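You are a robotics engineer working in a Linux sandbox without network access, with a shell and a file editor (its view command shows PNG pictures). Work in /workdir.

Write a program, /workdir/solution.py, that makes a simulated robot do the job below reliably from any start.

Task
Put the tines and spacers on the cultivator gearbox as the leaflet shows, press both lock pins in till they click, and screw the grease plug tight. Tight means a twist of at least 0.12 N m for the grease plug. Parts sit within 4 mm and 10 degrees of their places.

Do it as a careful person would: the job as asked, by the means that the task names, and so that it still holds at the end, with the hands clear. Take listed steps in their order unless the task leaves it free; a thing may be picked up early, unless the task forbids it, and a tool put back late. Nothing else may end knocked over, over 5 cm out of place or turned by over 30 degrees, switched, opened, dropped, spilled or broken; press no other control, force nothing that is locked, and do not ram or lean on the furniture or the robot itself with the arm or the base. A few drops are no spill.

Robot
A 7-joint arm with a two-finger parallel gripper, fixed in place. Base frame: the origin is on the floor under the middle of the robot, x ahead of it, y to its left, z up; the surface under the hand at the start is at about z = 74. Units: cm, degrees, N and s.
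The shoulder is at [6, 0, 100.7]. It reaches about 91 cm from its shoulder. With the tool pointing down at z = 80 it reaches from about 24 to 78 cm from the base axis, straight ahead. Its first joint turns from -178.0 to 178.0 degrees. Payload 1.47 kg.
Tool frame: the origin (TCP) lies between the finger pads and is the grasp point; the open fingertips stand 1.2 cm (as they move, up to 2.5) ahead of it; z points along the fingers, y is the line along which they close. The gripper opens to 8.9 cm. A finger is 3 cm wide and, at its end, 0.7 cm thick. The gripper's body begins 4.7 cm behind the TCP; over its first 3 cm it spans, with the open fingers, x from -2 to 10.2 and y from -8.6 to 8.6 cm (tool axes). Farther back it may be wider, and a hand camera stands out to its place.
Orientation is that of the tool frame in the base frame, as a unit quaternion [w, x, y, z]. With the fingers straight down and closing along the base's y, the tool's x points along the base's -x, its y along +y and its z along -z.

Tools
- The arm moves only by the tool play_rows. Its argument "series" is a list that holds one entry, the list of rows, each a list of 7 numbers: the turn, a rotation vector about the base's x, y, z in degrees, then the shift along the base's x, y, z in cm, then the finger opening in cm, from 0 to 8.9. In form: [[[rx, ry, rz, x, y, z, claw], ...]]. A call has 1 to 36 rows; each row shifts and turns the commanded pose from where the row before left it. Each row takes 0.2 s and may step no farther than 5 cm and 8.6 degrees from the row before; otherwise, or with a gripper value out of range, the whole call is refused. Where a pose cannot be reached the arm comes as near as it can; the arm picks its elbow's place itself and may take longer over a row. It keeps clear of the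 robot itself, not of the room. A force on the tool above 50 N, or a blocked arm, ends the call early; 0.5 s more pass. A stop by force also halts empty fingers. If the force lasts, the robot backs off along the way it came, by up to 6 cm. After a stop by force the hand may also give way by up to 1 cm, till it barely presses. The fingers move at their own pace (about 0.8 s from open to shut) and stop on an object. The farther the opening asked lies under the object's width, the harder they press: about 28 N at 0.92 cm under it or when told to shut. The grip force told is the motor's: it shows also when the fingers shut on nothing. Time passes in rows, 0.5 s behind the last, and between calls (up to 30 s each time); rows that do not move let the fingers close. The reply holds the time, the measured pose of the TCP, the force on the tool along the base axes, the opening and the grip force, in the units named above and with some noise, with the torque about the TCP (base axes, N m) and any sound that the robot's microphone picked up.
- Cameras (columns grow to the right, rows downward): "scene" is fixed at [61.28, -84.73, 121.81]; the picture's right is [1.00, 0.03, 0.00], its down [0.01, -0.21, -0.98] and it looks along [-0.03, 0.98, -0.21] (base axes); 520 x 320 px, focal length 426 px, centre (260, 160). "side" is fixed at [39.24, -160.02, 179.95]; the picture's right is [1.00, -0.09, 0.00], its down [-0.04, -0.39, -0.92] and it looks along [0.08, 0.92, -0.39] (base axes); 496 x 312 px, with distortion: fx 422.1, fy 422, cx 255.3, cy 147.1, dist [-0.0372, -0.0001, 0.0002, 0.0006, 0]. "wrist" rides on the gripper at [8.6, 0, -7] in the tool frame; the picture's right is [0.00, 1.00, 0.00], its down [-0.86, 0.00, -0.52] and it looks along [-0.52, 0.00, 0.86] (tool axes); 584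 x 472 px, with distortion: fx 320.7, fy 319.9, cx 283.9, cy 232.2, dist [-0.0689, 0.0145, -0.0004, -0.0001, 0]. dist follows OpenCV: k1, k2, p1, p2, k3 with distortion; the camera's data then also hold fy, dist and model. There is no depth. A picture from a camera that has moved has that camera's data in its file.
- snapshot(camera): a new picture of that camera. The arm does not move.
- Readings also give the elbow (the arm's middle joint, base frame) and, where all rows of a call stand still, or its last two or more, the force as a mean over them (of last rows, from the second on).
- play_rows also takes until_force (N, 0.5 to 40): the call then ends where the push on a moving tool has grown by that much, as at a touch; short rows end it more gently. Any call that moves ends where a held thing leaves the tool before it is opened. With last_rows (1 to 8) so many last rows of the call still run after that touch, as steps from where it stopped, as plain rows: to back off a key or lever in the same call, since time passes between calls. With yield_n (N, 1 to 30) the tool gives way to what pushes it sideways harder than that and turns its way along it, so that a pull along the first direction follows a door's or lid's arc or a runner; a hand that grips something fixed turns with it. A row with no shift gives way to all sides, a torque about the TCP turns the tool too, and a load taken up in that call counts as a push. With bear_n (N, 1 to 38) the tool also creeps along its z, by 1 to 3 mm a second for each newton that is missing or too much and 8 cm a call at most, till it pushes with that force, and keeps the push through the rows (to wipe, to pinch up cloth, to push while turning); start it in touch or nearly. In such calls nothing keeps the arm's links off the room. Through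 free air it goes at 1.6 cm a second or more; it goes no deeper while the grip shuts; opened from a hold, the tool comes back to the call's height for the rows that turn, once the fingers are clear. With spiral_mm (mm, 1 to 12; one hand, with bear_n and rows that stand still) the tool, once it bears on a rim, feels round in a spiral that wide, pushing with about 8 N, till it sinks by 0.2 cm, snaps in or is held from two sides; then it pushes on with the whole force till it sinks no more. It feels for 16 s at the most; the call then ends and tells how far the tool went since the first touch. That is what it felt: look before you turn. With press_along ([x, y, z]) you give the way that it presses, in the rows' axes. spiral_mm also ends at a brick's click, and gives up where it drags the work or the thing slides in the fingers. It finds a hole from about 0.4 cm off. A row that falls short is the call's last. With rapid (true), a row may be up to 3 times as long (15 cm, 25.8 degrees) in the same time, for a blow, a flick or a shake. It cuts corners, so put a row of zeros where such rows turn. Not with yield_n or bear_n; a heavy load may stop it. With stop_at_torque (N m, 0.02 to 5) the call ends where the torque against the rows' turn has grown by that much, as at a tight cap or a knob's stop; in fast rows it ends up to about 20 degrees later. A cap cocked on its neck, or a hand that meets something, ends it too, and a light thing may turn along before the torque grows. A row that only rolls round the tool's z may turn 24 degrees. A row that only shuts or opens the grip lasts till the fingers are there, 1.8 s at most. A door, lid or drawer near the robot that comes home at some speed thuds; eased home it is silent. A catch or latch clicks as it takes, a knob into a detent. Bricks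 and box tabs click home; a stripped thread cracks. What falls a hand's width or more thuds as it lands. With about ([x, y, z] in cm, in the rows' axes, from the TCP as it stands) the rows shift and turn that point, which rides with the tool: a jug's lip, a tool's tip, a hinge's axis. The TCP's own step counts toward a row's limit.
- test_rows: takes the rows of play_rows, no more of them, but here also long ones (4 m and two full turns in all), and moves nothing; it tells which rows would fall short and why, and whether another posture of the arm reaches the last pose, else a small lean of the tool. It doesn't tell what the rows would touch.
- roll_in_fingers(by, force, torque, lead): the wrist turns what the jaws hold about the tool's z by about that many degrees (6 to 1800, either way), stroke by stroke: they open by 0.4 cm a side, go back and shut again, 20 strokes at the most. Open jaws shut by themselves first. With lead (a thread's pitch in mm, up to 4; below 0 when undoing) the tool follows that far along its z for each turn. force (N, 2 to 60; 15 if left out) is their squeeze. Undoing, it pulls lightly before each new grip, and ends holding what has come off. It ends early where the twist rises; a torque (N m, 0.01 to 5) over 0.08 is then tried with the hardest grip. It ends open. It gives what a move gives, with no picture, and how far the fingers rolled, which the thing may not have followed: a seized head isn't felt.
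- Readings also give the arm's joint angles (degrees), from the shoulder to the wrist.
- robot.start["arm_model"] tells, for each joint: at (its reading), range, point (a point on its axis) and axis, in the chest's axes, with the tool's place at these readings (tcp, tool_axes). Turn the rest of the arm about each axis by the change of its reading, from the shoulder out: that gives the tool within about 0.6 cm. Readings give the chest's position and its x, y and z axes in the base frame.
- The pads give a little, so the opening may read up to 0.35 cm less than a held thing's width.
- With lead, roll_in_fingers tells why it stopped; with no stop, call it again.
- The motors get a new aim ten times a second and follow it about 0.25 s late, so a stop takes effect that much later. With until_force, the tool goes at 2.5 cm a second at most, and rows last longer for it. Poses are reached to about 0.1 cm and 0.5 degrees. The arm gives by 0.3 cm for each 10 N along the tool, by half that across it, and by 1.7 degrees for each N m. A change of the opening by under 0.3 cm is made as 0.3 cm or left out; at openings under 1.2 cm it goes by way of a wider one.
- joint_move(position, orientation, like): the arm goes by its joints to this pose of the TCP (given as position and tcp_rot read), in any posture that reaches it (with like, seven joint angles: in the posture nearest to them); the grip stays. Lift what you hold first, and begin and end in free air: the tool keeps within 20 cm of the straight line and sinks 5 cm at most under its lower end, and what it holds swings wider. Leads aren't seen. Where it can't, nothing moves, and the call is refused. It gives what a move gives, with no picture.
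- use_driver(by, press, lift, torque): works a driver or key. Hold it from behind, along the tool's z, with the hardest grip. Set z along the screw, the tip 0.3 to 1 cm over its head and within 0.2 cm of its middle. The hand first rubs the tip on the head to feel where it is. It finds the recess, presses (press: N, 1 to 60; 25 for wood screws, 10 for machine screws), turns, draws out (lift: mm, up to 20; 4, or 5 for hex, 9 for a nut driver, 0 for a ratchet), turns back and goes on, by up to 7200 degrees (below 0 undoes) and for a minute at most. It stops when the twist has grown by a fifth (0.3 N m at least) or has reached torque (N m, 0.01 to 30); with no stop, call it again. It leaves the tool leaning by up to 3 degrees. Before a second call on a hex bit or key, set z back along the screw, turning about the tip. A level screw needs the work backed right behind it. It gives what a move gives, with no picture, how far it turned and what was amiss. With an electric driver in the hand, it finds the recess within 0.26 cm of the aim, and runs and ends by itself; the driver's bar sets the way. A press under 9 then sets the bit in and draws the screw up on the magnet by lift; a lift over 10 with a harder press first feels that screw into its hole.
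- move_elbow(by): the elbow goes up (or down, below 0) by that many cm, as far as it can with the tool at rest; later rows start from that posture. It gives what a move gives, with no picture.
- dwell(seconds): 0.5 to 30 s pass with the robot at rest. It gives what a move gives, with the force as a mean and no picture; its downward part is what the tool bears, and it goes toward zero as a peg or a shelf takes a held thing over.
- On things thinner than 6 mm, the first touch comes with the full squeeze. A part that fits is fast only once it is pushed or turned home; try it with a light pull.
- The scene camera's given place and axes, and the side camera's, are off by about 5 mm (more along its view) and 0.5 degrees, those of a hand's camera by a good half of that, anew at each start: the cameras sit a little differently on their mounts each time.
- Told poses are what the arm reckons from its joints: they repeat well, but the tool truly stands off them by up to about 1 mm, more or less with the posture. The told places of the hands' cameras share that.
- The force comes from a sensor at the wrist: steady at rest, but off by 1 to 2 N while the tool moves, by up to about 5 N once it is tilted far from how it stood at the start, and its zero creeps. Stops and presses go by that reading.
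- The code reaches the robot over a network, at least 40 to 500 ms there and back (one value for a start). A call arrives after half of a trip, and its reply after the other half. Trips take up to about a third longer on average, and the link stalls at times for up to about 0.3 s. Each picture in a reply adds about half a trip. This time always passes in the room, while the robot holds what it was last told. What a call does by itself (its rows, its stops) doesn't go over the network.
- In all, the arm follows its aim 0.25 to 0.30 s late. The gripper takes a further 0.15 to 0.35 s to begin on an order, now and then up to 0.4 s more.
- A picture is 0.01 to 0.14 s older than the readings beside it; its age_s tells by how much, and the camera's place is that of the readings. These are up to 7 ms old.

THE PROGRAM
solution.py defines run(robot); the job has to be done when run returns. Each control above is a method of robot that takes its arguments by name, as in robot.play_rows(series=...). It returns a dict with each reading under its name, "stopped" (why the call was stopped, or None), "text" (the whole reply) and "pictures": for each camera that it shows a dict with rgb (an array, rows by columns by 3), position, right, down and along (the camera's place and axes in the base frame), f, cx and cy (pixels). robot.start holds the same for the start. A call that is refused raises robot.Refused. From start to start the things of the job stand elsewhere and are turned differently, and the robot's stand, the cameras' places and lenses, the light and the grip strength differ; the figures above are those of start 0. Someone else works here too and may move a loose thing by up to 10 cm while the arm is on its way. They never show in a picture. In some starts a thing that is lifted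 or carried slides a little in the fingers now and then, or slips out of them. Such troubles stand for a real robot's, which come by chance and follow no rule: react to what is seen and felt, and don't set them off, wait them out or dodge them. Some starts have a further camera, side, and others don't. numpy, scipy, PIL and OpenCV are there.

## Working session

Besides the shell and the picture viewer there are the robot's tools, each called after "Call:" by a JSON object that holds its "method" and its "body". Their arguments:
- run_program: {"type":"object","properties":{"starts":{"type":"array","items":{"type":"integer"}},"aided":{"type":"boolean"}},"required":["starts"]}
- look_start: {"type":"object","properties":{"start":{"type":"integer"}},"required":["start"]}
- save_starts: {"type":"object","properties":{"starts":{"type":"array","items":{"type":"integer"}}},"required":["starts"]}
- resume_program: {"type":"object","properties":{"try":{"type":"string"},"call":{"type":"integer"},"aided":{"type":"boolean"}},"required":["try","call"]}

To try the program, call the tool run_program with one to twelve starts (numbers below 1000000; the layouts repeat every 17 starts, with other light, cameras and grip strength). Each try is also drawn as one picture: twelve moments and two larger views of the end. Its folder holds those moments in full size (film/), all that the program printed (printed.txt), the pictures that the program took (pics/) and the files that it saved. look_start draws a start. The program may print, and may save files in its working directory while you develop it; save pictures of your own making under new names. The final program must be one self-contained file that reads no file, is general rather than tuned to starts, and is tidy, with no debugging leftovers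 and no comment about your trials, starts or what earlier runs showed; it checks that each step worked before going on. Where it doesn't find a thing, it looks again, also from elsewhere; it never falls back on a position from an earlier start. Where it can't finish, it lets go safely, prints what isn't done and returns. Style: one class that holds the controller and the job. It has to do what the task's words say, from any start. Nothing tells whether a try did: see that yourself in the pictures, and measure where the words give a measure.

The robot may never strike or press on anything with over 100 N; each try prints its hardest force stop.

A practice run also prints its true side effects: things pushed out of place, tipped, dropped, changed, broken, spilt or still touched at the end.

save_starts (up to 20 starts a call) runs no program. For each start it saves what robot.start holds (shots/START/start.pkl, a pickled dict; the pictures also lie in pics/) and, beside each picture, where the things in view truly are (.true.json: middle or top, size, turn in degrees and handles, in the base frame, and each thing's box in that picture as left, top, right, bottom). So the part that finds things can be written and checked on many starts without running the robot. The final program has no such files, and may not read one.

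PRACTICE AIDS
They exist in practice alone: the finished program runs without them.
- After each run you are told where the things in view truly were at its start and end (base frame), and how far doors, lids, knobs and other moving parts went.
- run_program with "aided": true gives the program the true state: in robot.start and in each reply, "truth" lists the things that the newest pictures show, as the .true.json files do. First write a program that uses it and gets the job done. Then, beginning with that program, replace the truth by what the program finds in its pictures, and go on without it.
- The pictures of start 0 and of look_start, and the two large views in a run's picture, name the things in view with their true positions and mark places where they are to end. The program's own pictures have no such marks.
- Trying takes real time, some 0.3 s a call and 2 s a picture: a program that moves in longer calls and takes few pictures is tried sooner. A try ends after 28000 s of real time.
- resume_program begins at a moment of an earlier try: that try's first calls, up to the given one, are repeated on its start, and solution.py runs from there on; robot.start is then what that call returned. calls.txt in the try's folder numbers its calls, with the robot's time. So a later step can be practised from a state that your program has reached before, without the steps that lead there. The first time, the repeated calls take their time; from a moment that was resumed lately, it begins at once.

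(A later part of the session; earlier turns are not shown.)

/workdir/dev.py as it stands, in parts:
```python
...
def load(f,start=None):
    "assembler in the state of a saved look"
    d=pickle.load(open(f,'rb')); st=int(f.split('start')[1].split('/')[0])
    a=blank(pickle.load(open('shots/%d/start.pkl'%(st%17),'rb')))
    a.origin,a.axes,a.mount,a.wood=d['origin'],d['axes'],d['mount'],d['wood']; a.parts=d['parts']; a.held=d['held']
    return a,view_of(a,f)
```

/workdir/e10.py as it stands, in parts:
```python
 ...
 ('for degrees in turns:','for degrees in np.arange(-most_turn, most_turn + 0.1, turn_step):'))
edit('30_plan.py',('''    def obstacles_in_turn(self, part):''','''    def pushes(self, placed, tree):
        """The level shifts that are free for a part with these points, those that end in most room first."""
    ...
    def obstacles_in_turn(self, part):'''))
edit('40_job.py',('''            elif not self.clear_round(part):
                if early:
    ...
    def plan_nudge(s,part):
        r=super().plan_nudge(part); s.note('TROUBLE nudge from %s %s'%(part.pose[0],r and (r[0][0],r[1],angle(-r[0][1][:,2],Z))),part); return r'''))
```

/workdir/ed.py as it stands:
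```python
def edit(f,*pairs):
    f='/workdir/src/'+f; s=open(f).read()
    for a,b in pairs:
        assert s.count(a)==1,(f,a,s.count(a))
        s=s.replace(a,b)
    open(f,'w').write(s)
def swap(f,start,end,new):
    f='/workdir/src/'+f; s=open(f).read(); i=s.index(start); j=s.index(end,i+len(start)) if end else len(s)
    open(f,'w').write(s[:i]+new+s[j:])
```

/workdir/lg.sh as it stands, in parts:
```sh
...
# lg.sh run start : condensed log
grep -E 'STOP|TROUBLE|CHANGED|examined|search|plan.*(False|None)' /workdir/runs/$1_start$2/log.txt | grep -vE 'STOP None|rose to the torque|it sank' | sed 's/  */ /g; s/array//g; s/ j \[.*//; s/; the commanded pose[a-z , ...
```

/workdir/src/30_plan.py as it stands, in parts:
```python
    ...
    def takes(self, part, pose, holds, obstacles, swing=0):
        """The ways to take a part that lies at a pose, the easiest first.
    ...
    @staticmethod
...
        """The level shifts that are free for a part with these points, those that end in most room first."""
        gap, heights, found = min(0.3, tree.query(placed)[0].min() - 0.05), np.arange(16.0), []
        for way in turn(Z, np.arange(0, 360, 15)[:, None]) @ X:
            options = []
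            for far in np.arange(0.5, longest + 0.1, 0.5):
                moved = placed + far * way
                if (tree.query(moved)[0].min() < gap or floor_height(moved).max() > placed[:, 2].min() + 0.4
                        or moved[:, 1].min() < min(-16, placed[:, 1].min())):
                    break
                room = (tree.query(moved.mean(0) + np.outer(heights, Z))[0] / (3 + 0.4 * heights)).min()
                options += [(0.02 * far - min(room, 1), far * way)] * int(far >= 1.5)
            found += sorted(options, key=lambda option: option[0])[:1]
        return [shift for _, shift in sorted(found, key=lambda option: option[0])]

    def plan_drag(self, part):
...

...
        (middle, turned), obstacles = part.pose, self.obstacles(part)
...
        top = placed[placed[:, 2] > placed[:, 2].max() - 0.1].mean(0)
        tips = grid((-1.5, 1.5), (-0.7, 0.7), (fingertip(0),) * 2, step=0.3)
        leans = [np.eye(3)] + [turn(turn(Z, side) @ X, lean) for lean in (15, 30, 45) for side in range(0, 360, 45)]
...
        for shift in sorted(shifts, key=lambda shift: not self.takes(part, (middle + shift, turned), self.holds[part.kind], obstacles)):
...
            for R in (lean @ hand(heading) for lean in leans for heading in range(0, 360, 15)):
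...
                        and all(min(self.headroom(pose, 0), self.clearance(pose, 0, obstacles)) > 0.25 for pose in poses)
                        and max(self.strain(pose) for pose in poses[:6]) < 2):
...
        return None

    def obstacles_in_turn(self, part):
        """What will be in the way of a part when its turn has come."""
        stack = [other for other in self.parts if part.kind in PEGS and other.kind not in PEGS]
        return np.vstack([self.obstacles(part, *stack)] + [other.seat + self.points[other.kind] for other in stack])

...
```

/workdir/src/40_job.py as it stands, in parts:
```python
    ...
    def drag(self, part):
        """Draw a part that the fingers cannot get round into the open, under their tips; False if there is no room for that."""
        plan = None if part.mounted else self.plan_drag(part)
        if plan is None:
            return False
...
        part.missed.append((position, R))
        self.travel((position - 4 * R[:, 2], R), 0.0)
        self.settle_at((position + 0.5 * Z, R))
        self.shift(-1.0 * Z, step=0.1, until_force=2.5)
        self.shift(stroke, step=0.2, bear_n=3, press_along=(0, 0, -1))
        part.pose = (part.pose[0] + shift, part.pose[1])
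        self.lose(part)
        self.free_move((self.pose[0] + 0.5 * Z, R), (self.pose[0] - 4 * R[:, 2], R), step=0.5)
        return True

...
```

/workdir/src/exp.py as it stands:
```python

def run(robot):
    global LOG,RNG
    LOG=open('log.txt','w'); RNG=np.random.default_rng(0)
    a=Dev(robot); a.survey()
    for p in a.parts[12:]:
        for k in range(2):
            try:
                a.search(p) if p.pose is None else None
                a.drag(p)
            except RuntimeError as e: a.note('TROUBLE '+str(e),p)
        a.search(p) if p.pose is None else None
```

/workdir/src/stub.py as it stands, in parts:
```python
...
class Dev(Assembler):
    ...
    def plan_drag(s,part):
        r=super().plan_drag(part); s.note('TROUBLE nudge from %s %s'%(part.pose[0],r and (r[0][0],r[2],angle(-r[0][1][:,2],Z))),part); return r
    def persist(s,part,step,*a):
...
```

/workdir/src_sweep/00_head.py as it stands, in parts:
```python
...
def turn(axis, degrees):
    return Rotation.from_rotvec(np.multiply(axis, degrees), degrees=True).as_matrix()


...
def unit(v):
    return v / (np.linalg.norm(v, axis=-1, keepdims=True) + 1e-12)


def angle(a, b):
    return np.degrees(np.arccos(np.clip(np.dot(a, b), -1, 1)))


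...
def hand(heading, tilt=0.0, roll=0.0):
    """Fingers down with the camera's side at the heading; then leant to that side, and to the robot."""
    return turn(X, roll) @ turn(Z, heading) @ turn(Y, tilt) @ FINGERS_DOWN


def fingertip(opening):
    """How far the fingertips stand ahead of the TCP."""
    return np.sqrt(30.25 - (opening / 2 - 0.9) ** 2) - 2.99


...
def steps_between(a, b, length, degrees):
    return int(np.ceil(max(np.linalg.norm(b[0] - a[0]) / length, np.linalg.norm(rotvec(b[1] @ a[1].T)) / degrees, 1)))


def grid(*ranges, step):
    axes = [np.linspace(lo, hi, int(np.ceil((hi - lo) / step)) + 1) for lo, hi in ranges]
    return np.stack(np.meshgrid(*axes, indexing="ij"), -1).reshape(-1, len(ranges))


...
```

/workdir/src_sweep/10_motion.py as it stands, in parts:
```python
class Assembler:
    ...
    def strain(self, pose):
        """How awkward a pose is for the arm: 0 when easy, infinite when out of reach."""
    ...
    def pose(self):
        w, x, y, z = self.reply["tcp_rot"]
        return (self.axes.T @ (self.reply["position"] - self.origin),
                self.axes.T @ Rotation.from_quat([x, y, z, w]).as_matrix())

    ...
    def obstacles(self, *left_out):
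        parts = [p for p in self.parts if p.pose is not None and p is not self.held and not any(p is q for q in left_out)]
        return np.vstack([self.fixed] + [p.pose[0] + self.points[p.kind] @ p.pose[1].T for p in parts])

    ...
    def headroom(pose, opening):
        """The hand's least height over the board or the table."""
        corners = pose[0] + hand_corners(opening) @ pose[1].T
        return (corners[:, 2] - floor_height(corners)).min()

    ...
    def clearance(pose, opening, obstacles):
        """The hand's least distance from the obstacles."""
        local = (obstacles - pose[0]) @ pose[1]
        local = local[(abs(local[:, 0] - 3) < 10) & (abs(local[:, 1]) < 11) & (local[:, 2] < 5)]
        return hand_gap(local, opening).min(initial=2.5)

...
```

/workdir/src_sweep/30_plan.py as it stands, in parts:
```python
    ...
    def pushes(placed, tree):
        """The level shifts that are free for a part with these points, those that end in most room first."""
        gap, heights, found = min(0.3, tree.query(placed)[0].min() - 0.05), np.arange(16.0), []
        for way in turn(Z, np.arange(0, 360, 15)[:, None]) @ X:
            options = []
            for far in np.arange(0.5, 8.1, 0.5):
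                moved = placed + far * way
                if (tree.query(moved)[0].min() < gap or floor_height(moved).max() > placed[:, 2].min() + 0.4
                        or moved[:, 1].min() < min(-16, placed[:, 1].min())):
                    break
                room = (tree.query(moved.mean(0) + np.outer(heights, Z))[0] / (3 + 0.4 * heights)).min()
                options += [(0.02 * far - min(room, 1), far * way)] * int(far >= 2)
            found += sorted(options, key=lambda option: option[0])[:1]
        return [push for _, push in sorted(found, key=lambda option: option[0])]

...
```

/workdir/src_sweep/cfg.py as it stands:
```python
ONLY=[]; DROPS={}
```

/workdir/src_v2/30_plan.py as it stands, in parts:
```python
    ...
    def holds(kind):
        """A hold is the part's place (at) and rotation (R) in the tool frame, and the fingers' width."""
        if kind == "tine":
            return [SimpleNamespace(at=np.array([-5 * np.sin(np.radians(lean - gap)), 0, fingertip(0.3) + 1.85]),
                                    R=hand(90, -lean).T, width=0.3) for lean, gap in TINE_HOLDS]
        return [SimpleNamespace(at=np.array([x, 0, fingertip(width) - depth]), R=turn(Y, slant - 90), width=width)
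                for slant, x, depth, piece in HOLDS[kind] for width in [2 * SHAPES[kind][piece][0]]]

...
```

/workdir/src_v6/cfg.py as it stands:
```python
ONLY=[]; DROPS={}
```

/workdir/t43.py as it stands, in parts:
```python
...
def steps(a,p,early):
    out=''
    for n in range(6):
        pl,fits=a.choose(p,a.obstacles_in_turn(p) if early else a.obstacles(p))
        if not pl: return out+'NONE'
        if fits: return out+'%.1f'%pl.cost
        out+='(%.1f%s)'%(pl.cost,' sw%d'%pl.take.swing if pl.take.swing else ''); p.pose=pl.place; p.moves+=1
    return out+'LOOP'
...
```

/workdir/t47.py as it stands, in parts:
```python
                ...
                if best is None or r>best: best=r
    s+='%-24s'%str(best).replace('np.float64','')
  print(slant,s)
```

Call:
{"method": "run_program", "body": {"starts": [61,12,7], "aided": true}}

```text
start 61: the program ran to its end; ended at 312 s after 120 calls; force stops 0; side effects: none; picture: runs/036_start61/film.png
truly, at the start (base frame, cm): dust cap middle [11.4, 44.6, 77.3], turned -135.0 degrees; short spacer middle [7.1, 48.8, 76.3], turned -135.0 degrees; star tine middle [15.9, 61.8, 82.7], turned 45.0 degrees; long spacer middle [2.4, 53.6, 76.3], turned -135.0 degrees; star tine middle [9.5, 68.2, 82.7], turned 45.0 degrees; end collar middle [-2.3, 58.2, 76.7], turned -135.0 degrees; dust cap middle [37.5, 18.4, 77.3], turned -135.0 degrees; short spacer middle [41.8, 14.2, 76.3], turned -135.0 degrees; star tine middle [54.8, 22.9, 82.7], turned 45.0 degrees; long spacer middle [46.5, 9.4, 76.3], turned -135.0 degrees; star tine middle [61.1, 16.6, 82.7], turned 45.0 degrees; end collar middle [51.2, 4.8, 76.7], turned -135.0 degrees; lock pin middle [19.2, 34.4, 75.6],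 turned 87.0 degrees; lock pin middle [27.3, 25.2, 75.6], turned 5.0 degrees; grease plug middle [27.3, 32.4, 76.1], turned -98.0 degrees; cultivator gearbox middle [34.7, 41.7, 83.6], turned -45.0 degrees
truly, at the end (base frame, cm): dust cap middle [11.4, 44.6, 77.3], turned -135.0 degrees; short spacer middle [7.1, 48.8, 76.3], turned -135.0 degrees; star tine middle [15.9, 61.8, 82.7], turned 45.0 degrees; long spacer middle [2.4, 53.6, 76.3], turned -135.0 degrees; star tine middle [9.5, 68.2, 82.7], turned 45.0 degrees; end collar middle [-2.3, 58.2, 76.7], turned -135.0 degrees; dust cap middle [37.5, 18.4, 77.3], turned -135.0 degrees; short spacer middle [41.8, 14.2, 76.3], turned -135.0 degrees; star tine middle [54.8, 22.9, 82.7], turned 45.0 degrees; long spacer middle [46.5, 9.4, 76.3], turned -135.0 degrees; star tine middle [61.1, 16.6, 82.7], turned 45.0 degrees; end collar middle [51.2, 4.8, 76.7], turned -135.0 degrees; lock pin middle [19.8, 35.9, 75.6], turned 70.0 degrees; lock pin middle [27.2, 25.4, 75.7], turned -173.0 degrees; grease plug middle [30.0, 29.1, 76.1], turned -98.0 degrees; cultivator gearbox middle [34.7, 41.7, 83.6], turned -45.0 degrees

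start 12: the program ran to its end; ended at 269 s after 108 calls; force stops 0; side effects: none; picture: runs/036_start12/film.png
truly, at the start (base frame, cm): dust cap middle [32.6, 44.6, 77.3], turned -135.0 degrees; short spacer middle [28.3, 48.8, 76.3], turned -135.0 degrees; star tine middle [37.1, 61.8, 82.7], turned 45.0 degrees; star tine middle [30.7, 68.2, 82.7], turned 45.0 degrees; dust cap middle [58.7, 18.4, 77.3], turned -135.0 degrees; short spacer middle [63.0, 14.2, 76.3], turned -135.0 degrees; star tine middle [76.0, 22.9, 82.7], turned 45.0 degrees; long spacer middle [67.7, 9.4, 76.3], turned -135.0 degrees; star tine middle [82.3, 16.6, 82.7], turned 45.0 degrees; end collar middle [72.4, 4.8, 76.7], turned -135.0 degrees; lock pin middle [43.5, 38.8, 75.6], turned 97.0 degrees; lock pin middle [56.1, 24.7, 75.6], turned 5.0 degrees; grease plug middle [49.3, 30.0, 76.2], turned 63.0 degrees
truly, at the end (base frame, cm): dust cap middle [32.6, 44.6, 77.3], turned -135.0 degrees; star tine middle [37.1, 61.8, 82.7], turned 45.0 degrees; star tine middle [30.7, 68.2, 82.7], turned 45.0 degrees; dust cap middle [58.7, 18.4, 77.3], turned -135.0 degrees; short spacer middle [63.0, 14.2, 76.3], turned -135.0 degrees; star tine middle [76.0, 22.9, 82.7], turned 45.0 degrees; long spacer middle [67.7, 9.4, 76.3], turned -135.0 degrees; star tine middle [82.3, 16.6, 82.7], turned 45.0 degrees; end collar middle [72.4, 4.8, 76.7], turned -135.0 degrees; lock pin middle [43.7, 36.9, 75.7], turned -87.0 degrees; lock pin middle [58.2, 24.7, 75.6], turned -175.0 degrees; grease plug middle [48.4, 28.3, 76.2], turned -114.0 degrees; cultivator gearbox middle [55.9, 41.7, 83.6], turned -45.0 degrees; tine kit board middle [53.4, 39.2, 78.3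], turned -45.0 degrees; engine block middle [63.3, 49.1, 53.0], turned -45.0 degrees

start 7: the program ran to its end; ended at 186 s after 78 calls; force stops 0; side effects: none; picture: runs/036_start7/film.png
truly, at the start (base frame, cm): dust cap middle [22.0, 55.2, 77.3], turned -135.0 degrees; short spacer middle [17.7, 59.4, 76.3], turned -135.0 degrees; star tine middle [26.5, 72.4, 82.7], turned 45.0 degrees; long spacer middle [13.0, 64.2, 76.3], turned -135.0 degrees; star tine middle [20.1, 78.8, 82.7], turned 45.0 degrees; end collar middle [8.3, 68.8, 76.7], turned -135.0 degrees; dust cap middle [48.1, 29.0, 77.3], turned -135.0 degrees; short spacer middle [52.4, 24.8, 76.3], turned -135.0 degrees; star tine middle [65.4, 33.5, 82.7], turned 45.0 degrees; long spacer middle [57.1, 20.1, 76.3], turned -135.0 degrees; star tine middle [71.7, 27.2, 82.7], turned 45.0 degrees; end collar middle [61.8, 15.4, 76.7], turned -135.0 degrees; lock pin middle [26.7, 44.3, 75.6], turned 29.0 degrees; lock pin middle [53.4, 59.7, 75.6], turned -27.0 degrees; grease plug middle [37.2, 39.7, 76.1], turned 114.0 degrees
truly, at the end (base frame, cm): dust cap middle [22.0, 55.2, 77.3], turned -135.0 degrees; short spacer middle [17.7, 59.4, 76.3], turned -135.0 degrees; star tine middle [26.5, 72.4, 82.7], turned 45.0 degrees; long spacer middle [13.0, 64.2, 76.3], turned -135.0 degrees; star tine middle [20.1, 78.8, 82.7], turned 45.0 degrees; end collar middle [8.3, 68.8, 76.7], turned -135.0 degrees; dust cap middle [48.1, 29.0, 77.3], turned -135.0 degrees; short spacer middle [52.4, 24.8, 76.3], turned -135.0 degrees; star tine middle [65.4, 33.5, 82.7], turned 45.0 degrees; long spacer middle [57.1, 20.1, 76.3], turned -135.0 degrees; star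 tine middle [71.7, 27.2, 82.7], turned 45.0 degrees; end collar middle [61.8, 15.4, 76.7], turned -135.0 degrees; lock pin middle [28.4, 45.1, 75.7], turned -149.0 degrees; grease plug middle [40.2, 39.3, 76.1], turned 114.0 degrees; cultivator gearbox middle [45.3, 52.3, 83.6], turned -45.0 degrees; tine kit board middle [42.8, 49.8, 78.3], turned -45.0 degrees
```

```bash
cd /workdir && for s in 61 12 7; do echo == $s; sed 's/  */ /g; s/array//g; s/; the commanded pose[a-z ,'"'"']*//; s/(\[/[/g; s/\])/]/g; s/np.float64//g' runs/036_start$s/log.txt | grep -v "search c" | sed 's/ c \[.* l\([0-9]*\) h.*//; s/ j \[.*//; s/tilt [0-9/]*//;s/err mm.*//' | cut -c1-170 | tail -n +6; done
```

```text
== 61
 grease plug [ 1.39 -10.31 1.55] [ 0. 0. -1.]
 25 right lock pin TROUBLE nudge from [ 5.72 -14.74 0.63] ([ 5.77, -14.67, 3.67], [-1.73, 1. , 0. ], (0.0))
 82 right lock pin #9 examined [ 4.51 -14.04 0.63] ([ 5.73, -14.61, 0.63], [ 0.81, -0.59, 0. ]) 
 82 right lock pin TROUBLE nudge from [ 5.73 -14.61 0.63] ([ 5.78, -14.54, 3.67], [-2., 0., 0.], (0.0))
 124 right lock pin #11 examined [ 4.33 -14.61 0.63] ([ 5.49, -14.65, 0.63], [ 0.8, -0.6, 0. ]) 
 124 left lock pin TROUBLE nudge from [ -4.95 -13.91 0.63] ([ -4.89, -13.97, 3.67], [0.52, 1.93, 0. ], (0.0))
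 170 left lock pin #13 examined [ -4.59 -12.55 0.63] ([ -5.24, -13.33, 0.63], [-0.86, -0.52, 0. ]) 
 170 left lock pin TROUBLE nudge from [ -5.24 -13.33 0.63] ([ -5.2 , -13.4 , 3.67], [1. , 1.73, 0. ], (0.0))
 181 joint_move
 212 left lock pin #15 examined [ -4.54 -12.11 0.63] ([ -5.41, -12.73, 0.63], [-0.92, -0.39, 0. ]) 
 212 grease plug TROUBLE nudge from [ 1.39 -10.31 1.55] ([ 1.39, -10.31, 4.64], [ 2.41, -0.65, 0. ], (0.0))
 257 grease plug #17 examined [ 3.08 -10.77 1.55] ([ 3.9 , -11.11, 1.55], [ 0., -0., -1.]) 
 257 grease plug TROUBLE nudge from [ 3.9 -11.11 1.55] ([ 3.9 , -11.11, 4.64], [1.93, 0.52, 0. ], (0.0))
 312 grease plug #19 examined [ 5.25 -10.75 1.55] ([ 5.73, -10.69, 1.55], [ 0., -0., -1.]) 
== 12
 26 right lock pin TROUBLE nudge from [ 13.05 -10.98 0.63] ([ 12.99, -11.05, 3.67], [1.73, 1. , 0. ], (0.0))
 68 right lock pin #8 examined [ 14.26 -10.28 0.63] ([ 13.78, -10.36, 0.63], [-0.76, 0.64, 0. ]) 
 68 right lock pin TROUBLE nudge from [ 13.78 -10.36 0.63] ([ 13.72, -10.42, 3.67], [1.73, 1. , 0. ], (0.0))
 106 right lock pin #10 examined [14.99 -9.66 0.63] ([14.48, -9.65, 0.63], [-0.77, 0.64, 0. ]) 
 106 left lock pin TROUBLE nudge from [-6.01 -8.53 0.63] ([-5.95, -8.58, 3.67], [ 1.75, -3.03, 0. ], (0.0))
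 147 left lock pin #12 examined [ -4.79 -10.65 0.63] ([-5.18, -9.17, 0.63], [-0.65, -0.76, 0. ]) 
 147 left lock pin TROUBLE nudge from [-5.18 -9.17 0.63] ([-5.11, -9.22, 3.67], [ 0.65, -2.41, 0. ], (0.0))
 187 left lock pin #14 examined [ -4.72 -10.86 0.63] ([-4.46, -9.77, 0.63], [-0.68, -0.74, 0. ]) 
 187 grease plug TROUBLE nudge from [ 3.95 -11.33 1.23] ([ 3.95, -11.33, 4.84], [ 1. , -1.73, 0. ], (0.0))
 229 grease plug #16 examined [ 4.65 -12.55 1.23] ([ 4.29, -12.24, 1.23], [-0.94, -0.34, 0. ]) 
 229 grease plug TROUBLE nudge from [ 4.29 -12.24 1.23] ([ 4.29, -12.24, 4.84], [ 0.52, -1.93, 0. ], (0.0))
 269 grease plug #18 examined [ 4.66 -13.59 1.23] ([ 4.58, -13.18, 1.23], [-0.94, -0.33, 0. ]) 
== 7
 22 right lock pin TROUBLE nudge from [ 0.9 11.51 0.63] None
 22 right lock pin TROUBLE nudge from [ 0.9 11.51 0.63] None
 22 left lock pin TROUBLE nudge from [ -8.41 -17.04 0.63] ([ -8.39, -16.95, 3.67], [2.47, 2.47, 0. ], (0.0))
 80 left lock pin #8 examined [ -6.68 -15.3 0.63] ([ -8.09, -16.1 , 0.63], [ 0.97, -0.25, 0. ]) 
 80 left lock pin TROUBLE nudge from [ -8.09 -16.1 0.63] ([ -8.06, -16.01, 3.67], [2.17, 1.25, 0. ], (0.0))
 90 joint_move
 116 left lock pin #10 examined [ -6.57 -15.22 0.63] ([ -7.91, -15.26, 0.63], [ 0.97, -0.24, 0. ]) 
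 116 grease plug TROUBLE nudge from [ 3.2 -13.1 1.55] ([ 3.2 , -13.1 , 4.64], [2., 0., 0.], (0.0))
 151 grease plug #12 examined [ 4.6 -13.1 1.55] ([ 5.15, -13.19, 1.55], [ 0., 0., -1.]) 
 151 grease plug TROUBLE nudge from [ 5.15 -13.19 1.55] ([ 5.15, -13.19, 4.64], [0.52, 1.93, 0. ], (0.0))
 185 grease plug #14 examined [ 5.51 -11.84 1.55] ([ 5.58, -11.31, 1.55], [ 0., 0., -1.]) 
```

```bash
cd /workdir && python - <<'EOF'
from ed import *
swap('30_plan.py','    def plan_drag(self, part):','    def obstacles_in_turn','''    def plan_drag(self, part):
        """The pose that has the shut fingertips on top of a part, their stroke, and the part's shift into the open; or None.

        A round part on its side rolls, by half the stroke."""
        (middle, turned), obstacles = part.pose, self.obstacles(part)
        placed, rolls = middle + self.points[part.kind] @ turned.T, abs(turned[2, 0]) < 0.5
        top = placed[placed[:, 2] > placed[:, 2].max() - 0.1].mean(0)
        tips = grid((-1.5, 1.5), (-0.7, 0.7), (fingertip(0),) * 2, step=0.3)
        leans = [np.eye(3)] + [turn(turn(Z, side) @ X, lean) for lean in (15, 30, 45) for side in range(0, 360, 45)]
        shifts = [shift for shift in self.free_shifts(placed, cKDTree(obstacles), 2.5 if rolls else 8)
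                  if not rolls or abs(unit(shift) @ turned[:, 0]) < 0.2]
        for shift in sorted(shifts, key=lambda shift: not self.takes(part, (middle + shift, turned), self.holds[part.kind], obstacles)):
            starts, stroke = [], shift * (1 + rolls)
            for R in (lean @ hand(heading) for lean in leans for heading in range(0, 360, 15)):
                lowest = (tips @ R.T)[tips @ R[2] < (tips @ R[2]).min() + 0.05]
                length = np.ptp(lowest @ unit(shift)) * rolls
                starts.append((angle(-R[:, 2], Z) / 30 - min(length, 2.9), (top - lowest.mean(0) - 0.25 * length * unit(shift), R)))
            for _, (position, R) in sorted(starts, key=lambda start: start[0]):
                poses = [(position + t * stroke - back * R[:, 2], R) for t in (0, 1, 0.25, 0.5, 0.75) for back in (0, 2, 4)]
                if (all(steps_between(missed, poses[0], 0.7, 12) > 1 for missed in part.missed)
                        and all(min(self.headroom(pose, 0), self.clearance(pose, 0, obstacles)) > 0.25 for pose in poses)
                        and max(self.strain(pose) for pose in poses[:6]) < 2):
                    return poses[0], stroke, shift
        return None

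''')
edit('30_plan.py',('def free_shifts(placed, tree):','def free_shifts(placed, tree, longest):'),('np.arange(0.5, 8.1, 0.5)','np.arange(0.5, longest + 0.1, 0.5)'),('int(far >= 2)','int(far >= 1.5)'))
edit('40_job.py',('(position, R), shift = plan','(position, R), stroke, shift = plan'),('self.shift(shift, step=0.15, bear_n=3','self.shift(stroke, step=0.2, bear_n=3'),('part.pose[0] + 0.7 * shift','part.pose[0] + shift'))
edit('stub.py',('(r[0][0],r[1],angle','(r[0][0],r[2],angle'))
EOF
sed -i 's/r\[1\]/r[2]/g' t53.py
./mk.sh src/stub.py src/cfg.py src/exp.py; export OMP_NUM_THREADS=1
python - <<'EOF'
from t43 import *
a,v=load('runs/033_start64/070_survey.pkl'); p=a.parts[13]; print(p.pose[0]); t=time.time(); r=a.plan_drag(p); print(r,time.time()-t)
p.pose=(p.pose[0]+r[2],p.pose[1]); print(steps(a,p,False))
EOF
```

```text
[-11.77 -12.04   0.63]
((array([-11.51, -11.14,   3.99]), array([[-0.5 , -0.87,  0.  ],
       [-0.84,  0.48,  0.26],
       [-0.22,  0.13, -0.97]])), array([-4.33,  2.5 ,  0.  ]), array([-2.17,  1.25,  0.  ])) 0.7559483051300049
1.9
```

Call:
{"method": "run_program", "body": {"starts": [61,12], "aided": true}}

```text
start 61: the program ran to its end; ended at 224 s after 86 calls; force stops 0; side effects: none; picture: runs/037_start61/film.png
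truly, at the start (base frame, cm): dust cap middle [11.4, 44.6, 77.3], turned -135.0 degrees; short spacer middle [7.1, 48.8, 76.3], turned -135.0 degrees; star tine middle [15.9, 61.8, 82.7], turned 45.0 degrees; long spacer middle [2.4, 53.6, 76.3], turned -135.0 degrees; star tine middle [9.5, 68.2, 82.7], turned 45.0 degrees; end collar middle [-2.3, 58.2, 76.7], turned -135.0 degrees; dust cap middle [37.5, 18.4, 77.3], turned -135.0 degrees; short spacer middle [41.8, 14.2, 76.3], turned -135.0 degrees; star tine middle [54.8, 22.9, 82.7], turned 45.0 degrees; long spacer middle [46.5, 9.4, 76.3], turned -135.0 degrees; star tine middle [61.1, 16.6, 82.7], turned 45.0 degrees; end collar middle [51.2, 4.8, 76.7], turned -135.0 degrees; lock pin middle [19.2, 34.4, 75.6], turned 87.0 degrees; lock pin middle [27.3, 25.2, 75.6], turned 5.0 degrees; grease plug middle [27.3, 32.4, 76.1], turned -98.0 degrees; cultivator gearbox middle [34.7, 41.7, 83.6], turned -45.0 degrees
truly, at the end (base frame, cm): dust cap middle [11.4, 44.6, 77.3], turned -135.0 degrees; short spacer middle [7.1, 48.8, 76.3], turned -135.0 degrees; star tine middle [15.9, 61.8, 82.7], turned 45.0 degrees; long spacer middle [2.4, 53.6, 76.3], turned -135.0 degrees; star tine middle [9.5, 68.2, 82.7], turned 45.0 degrees; end collar middle [-2.3, 58.2, 76.7], turned -135.0 degrees; dust cap middle [37.5, 18.4, 77.3], turned -135.0 degrees; short spacer middle [41.8, 14.2, 76.3], turned -135.0 degrees; star tine middle [54.8, 22.9, 82.7], turned 45.0 degrees; star tine middle [61.1, 16.6, 82.7], turned 45.0 degrees; lock pin middle [19.4, 35.7, 75.6], turned 87.0 degrees; lock pin middle [28.5, 25.3, 75.7], turned 5.0 degrees; grease plug middle [30.0, 29.7, 76.1], turned -98.0 degrees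; cultivator gearbox middle [34.7, 41.7, 83.6], turned -45.0 degrees; tine kit board middle [32.2, 39.2, 78.3], turned -45.0 degrees; tine leaflet middle [49.4, 66.7, 87.3], turned -42.0 degrees

start 12: the program ran to its end; ended at 259 s after 109 calls; force stops 0; side effects: none; picture: runs/037_start12/film.png
truly, at the start (base frame, cm): dust cap middle [32.6, 44.6, 77.3], turned -135.0 degrees; short spacer middle [28.3, 48.8, 76.3], turned -135.0 degrees; star tine middle [37.1, 61.8, 82.7], turned 45.0 degrees; star tine middle [30.7, 68.2, 82.7], turned 45.0 degrees; dust cap middle [58.7, 18.4, 77.3], turned -135.0 degrees; short spacer middle [63.0, 14.2, 76.3], turned -135.0 degrees; star tine middle [76.0, 22.9, 82.7], turned 45.0 degrees; long spacer middle [67.7, 9.4, 76.3], turned -135.0 degrees; star tine middle [82.3, 16.6, 82.7], turned 45.0 degrees; end collar middle [72.4, 4.8, 76.7], turned -135.0 degrees; lock pin middle [43.5, 38.8, 75.6], turned 97.0 degrees; lock pin middle [56.1, 24.7, 75.6], turned 5.0 degrees; grease plug middle [49.3, 30.0, 76.2], turned 63.0 degrees
truly, at the end (base frame, cm): dust cap middle [32.6, 44.6, 77.3], turned -135.0 degrees; star tine middle [37.1, 61.8, 82.7], turned 45.0 degrees; star tine middle [30.7, 68.2, 82.7], turned 45.0 degrees; dust cap middle [58.7, 18.4, 77.3], turned -135.0 degrees; short spacer middle [63.0, 14.2, 76.3], turned -135.0 degrees; star tine middle [76.0, 22.9, 82.7], turned 45.0 degrees; long spacer middle [67.7, 9.4, 76.3], turned -135.0 degrees; star tine middle [82.3, 16.6, 82.7], turned 45.0 degrees; end collar middle [72.4, 4.8, 76.7], turned -135.0 degrees; lock pin middle [41.1, 38.5, 75.6], turned -38.0 degrees; lock pin middle [56.5, 24.6, 75.7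], turned 5.0 degrees; grease plug middle [48.8, 29.1, 76.3], turned 62.0 degrees; cultivator gearbox middle [55.9, 41.7, 83.6], turned -45.0 degrees; tine kit board middle [53.4, 39.2, 78.3], turned -45.0 degrees; engine block middle [63.3, 49.1, 53.0], turned -45.0 degrees
```

```bash
cd /workdir && R=$(ls runs | tail -1 | cut -c1-3); for s in 61 12; do echo == $s; sed 's/  */ /g; s/array//g; s/; the commanded pose[a-z ,'"'"']*//; s/(\[/[/g; s/\])/]/g; s/np.float64//g' runs/${R}_start$s/log.txt | grep -v "search c" | sed 's/ c \[.* l\([0-9]*\) h.*//; s/ j \[.*//; s/tilt [0-9/]*//;s/err mm.*//' | cut -c1-170 | tail -n +6; done
```

```text
== 61
 grease plug [ 1.4 -10.3 1.55] [ 0. 0. -1.]
 26 right lock pin TROUBLE nudge from [ 5.72 -14.74 0.63] ([ 5.39, -15.34, 3.67], [0.75, 1.3 , 0. ], (0.0))
 82 right lock pin #9 examined [ 6.47 -13.44 0.63] ([ 6.44, -13.78, 0.63], [ 0.77, -0.64, 0. ]) 
 82 right lock pin TROUBLE nudge from [ 6.44 -13.78 0.63] None
 82 left lock pin TROUBLE nudge from [ -4.95 -13.89 0.63] ([ -4.48, -14.66, 3.67], [-0.75, 1.3 , 0. ], (0.0))
 116 left lock pin #11 examined [ -5.7 -12.59 0.63] ([ -5.65, -12.89, 0.63], [-0.76, -0.65, 0. ]) 
 116 left lock pin TROUBLE nudge from [ -5.65 -12.89 0.63] None
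 116 grease plug TROUBLE nudge from [ 1.4 -10.3 1.55] ([ 1.4 , -10.3 , 4.64], [ 2.41, -0.65, 0. ], (0.0))
 165 grease plug #13 examined [ 3.81 -10.95 1.55] ([ 3.93, -10.97, 1.55], [ 0., -0., -1.]) 
 165 grease plug TROUBLE nudge from [ 3.93 -10.97 1.55] ([ 3.93, -10.97, 4.64], [1.3 , 0.75, 0. ], (0.0))
 223 grease plug #15 examined [ 5.23 -10.22 1.55] ([ 5.25, -10.28, 1.61], [ 0.09, -0.01, -1. ]) 
== 12
 26 right lock pin TROUBLE nudge from [ 13.06 -11. 0.63] ([ 12.45, -11.62, 3.67], [1.06, 1.06, 0. ], (0.0))
 75 right lock pin #8 examined [14.12 -9.94 0.63] ([14.03, -9.94, 0.63], [-0.75, 0.66, 0. ]) 
 75 right lock pin TROUBLE nudge from [14.03 -9.94 0.63] ([14.36, -9.33, 3.67], [-0.75, -1.3 , 0. ], (0.0))
 108 right lock pin #10 examined [ 13.28 -11.23 0.63] ([ 13.3 , -10.87, 0.63], [-0.76, 0.65, 0. ]) 
 108 left lock pin TROUBLE nudge from [-6.02 -8.53 0.63] ([-6.5 , -8.03, 3.67], [ 1.77, -1.77, 0. ], (0.0))
 146 left lock pin #12 examined [ -4.25 -10.29 0.63] ([-4.27, -9.84, 0.63], [-0.55, -0.83, 0. ]) 
 146 left lock pin TROUBLE nudge from [-4.27 -9.84 0.63] ([ -3.53, -10.28, 3.67], [-1.3 , 0.75, 0. ], (0.0))
 182 left lock pin #14 examined [-5.57 -9.09 0.63] ([ -8.3 , -10.21, 0.81], [ 0.12, -0.99, -0.06]) 
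 182 grease plug TROUBLE nudge from [ 3.96 -11.34 1.23] ([ 3.75, -10.55, 4.84], [ 0.65, -2.41, 0. ], (0.0))
 218 grease plug #16 examined [ 4.6 -13.75 1.23] ([ 4.74, -13.92, 1.23], [-0.96, -0.28, 0. ]) 
 218 grease plug TROUBLE nudge from [ 4.74 -13.92 1.23] ([ 4.95, -14.71, 4.84], [-0.39, 1.45, 0. ], (0.0))
 259 grease plug #18 examined [ 4.35 -12.47 1.23] ([ 4.29, -12.3 , 1.23], [-0.96, -0.29, 0. ]) 
```

```bash
cd /workdir && ./mk.sh src/stub.py src/cfg.py && cat fin.py
```

```text
import sys,glob,pickle,numpy as np
np.set_printoptions(precision=1,suppress=True,linewidth=200)
SEAT={'dust cap':[3.6],'short spacer':[5.0],'tine':[7,12.4],'long spacer':[9.7],'end collar':[14.1]}
for r in sorted(glob.glob('runs/%s_*'%sys.argv[1])):
    got={}
    for f in sorted(glob.glob(r+'/0*.pkl')+glob.glob(r+'/1*.pkl'))[-6:]:
        for k,c,ax,t in pickle.load(open(f,'rb'))['truth']:
            if k in SEAT and abs(c[2]-11)<0.5 and abs(c[0])<17:
                s=min(SEAT[k],key=lambda s:abs(abs(c[0])-s)); got[s*np.sign(c[0])]=(abs(c[0])-s)*10
    print(r[5:],np.array([got.get(s*x,np.nan) for s in (-1,1) for x in (3.6,5,7,9.7,12.4,14.1)]))
```

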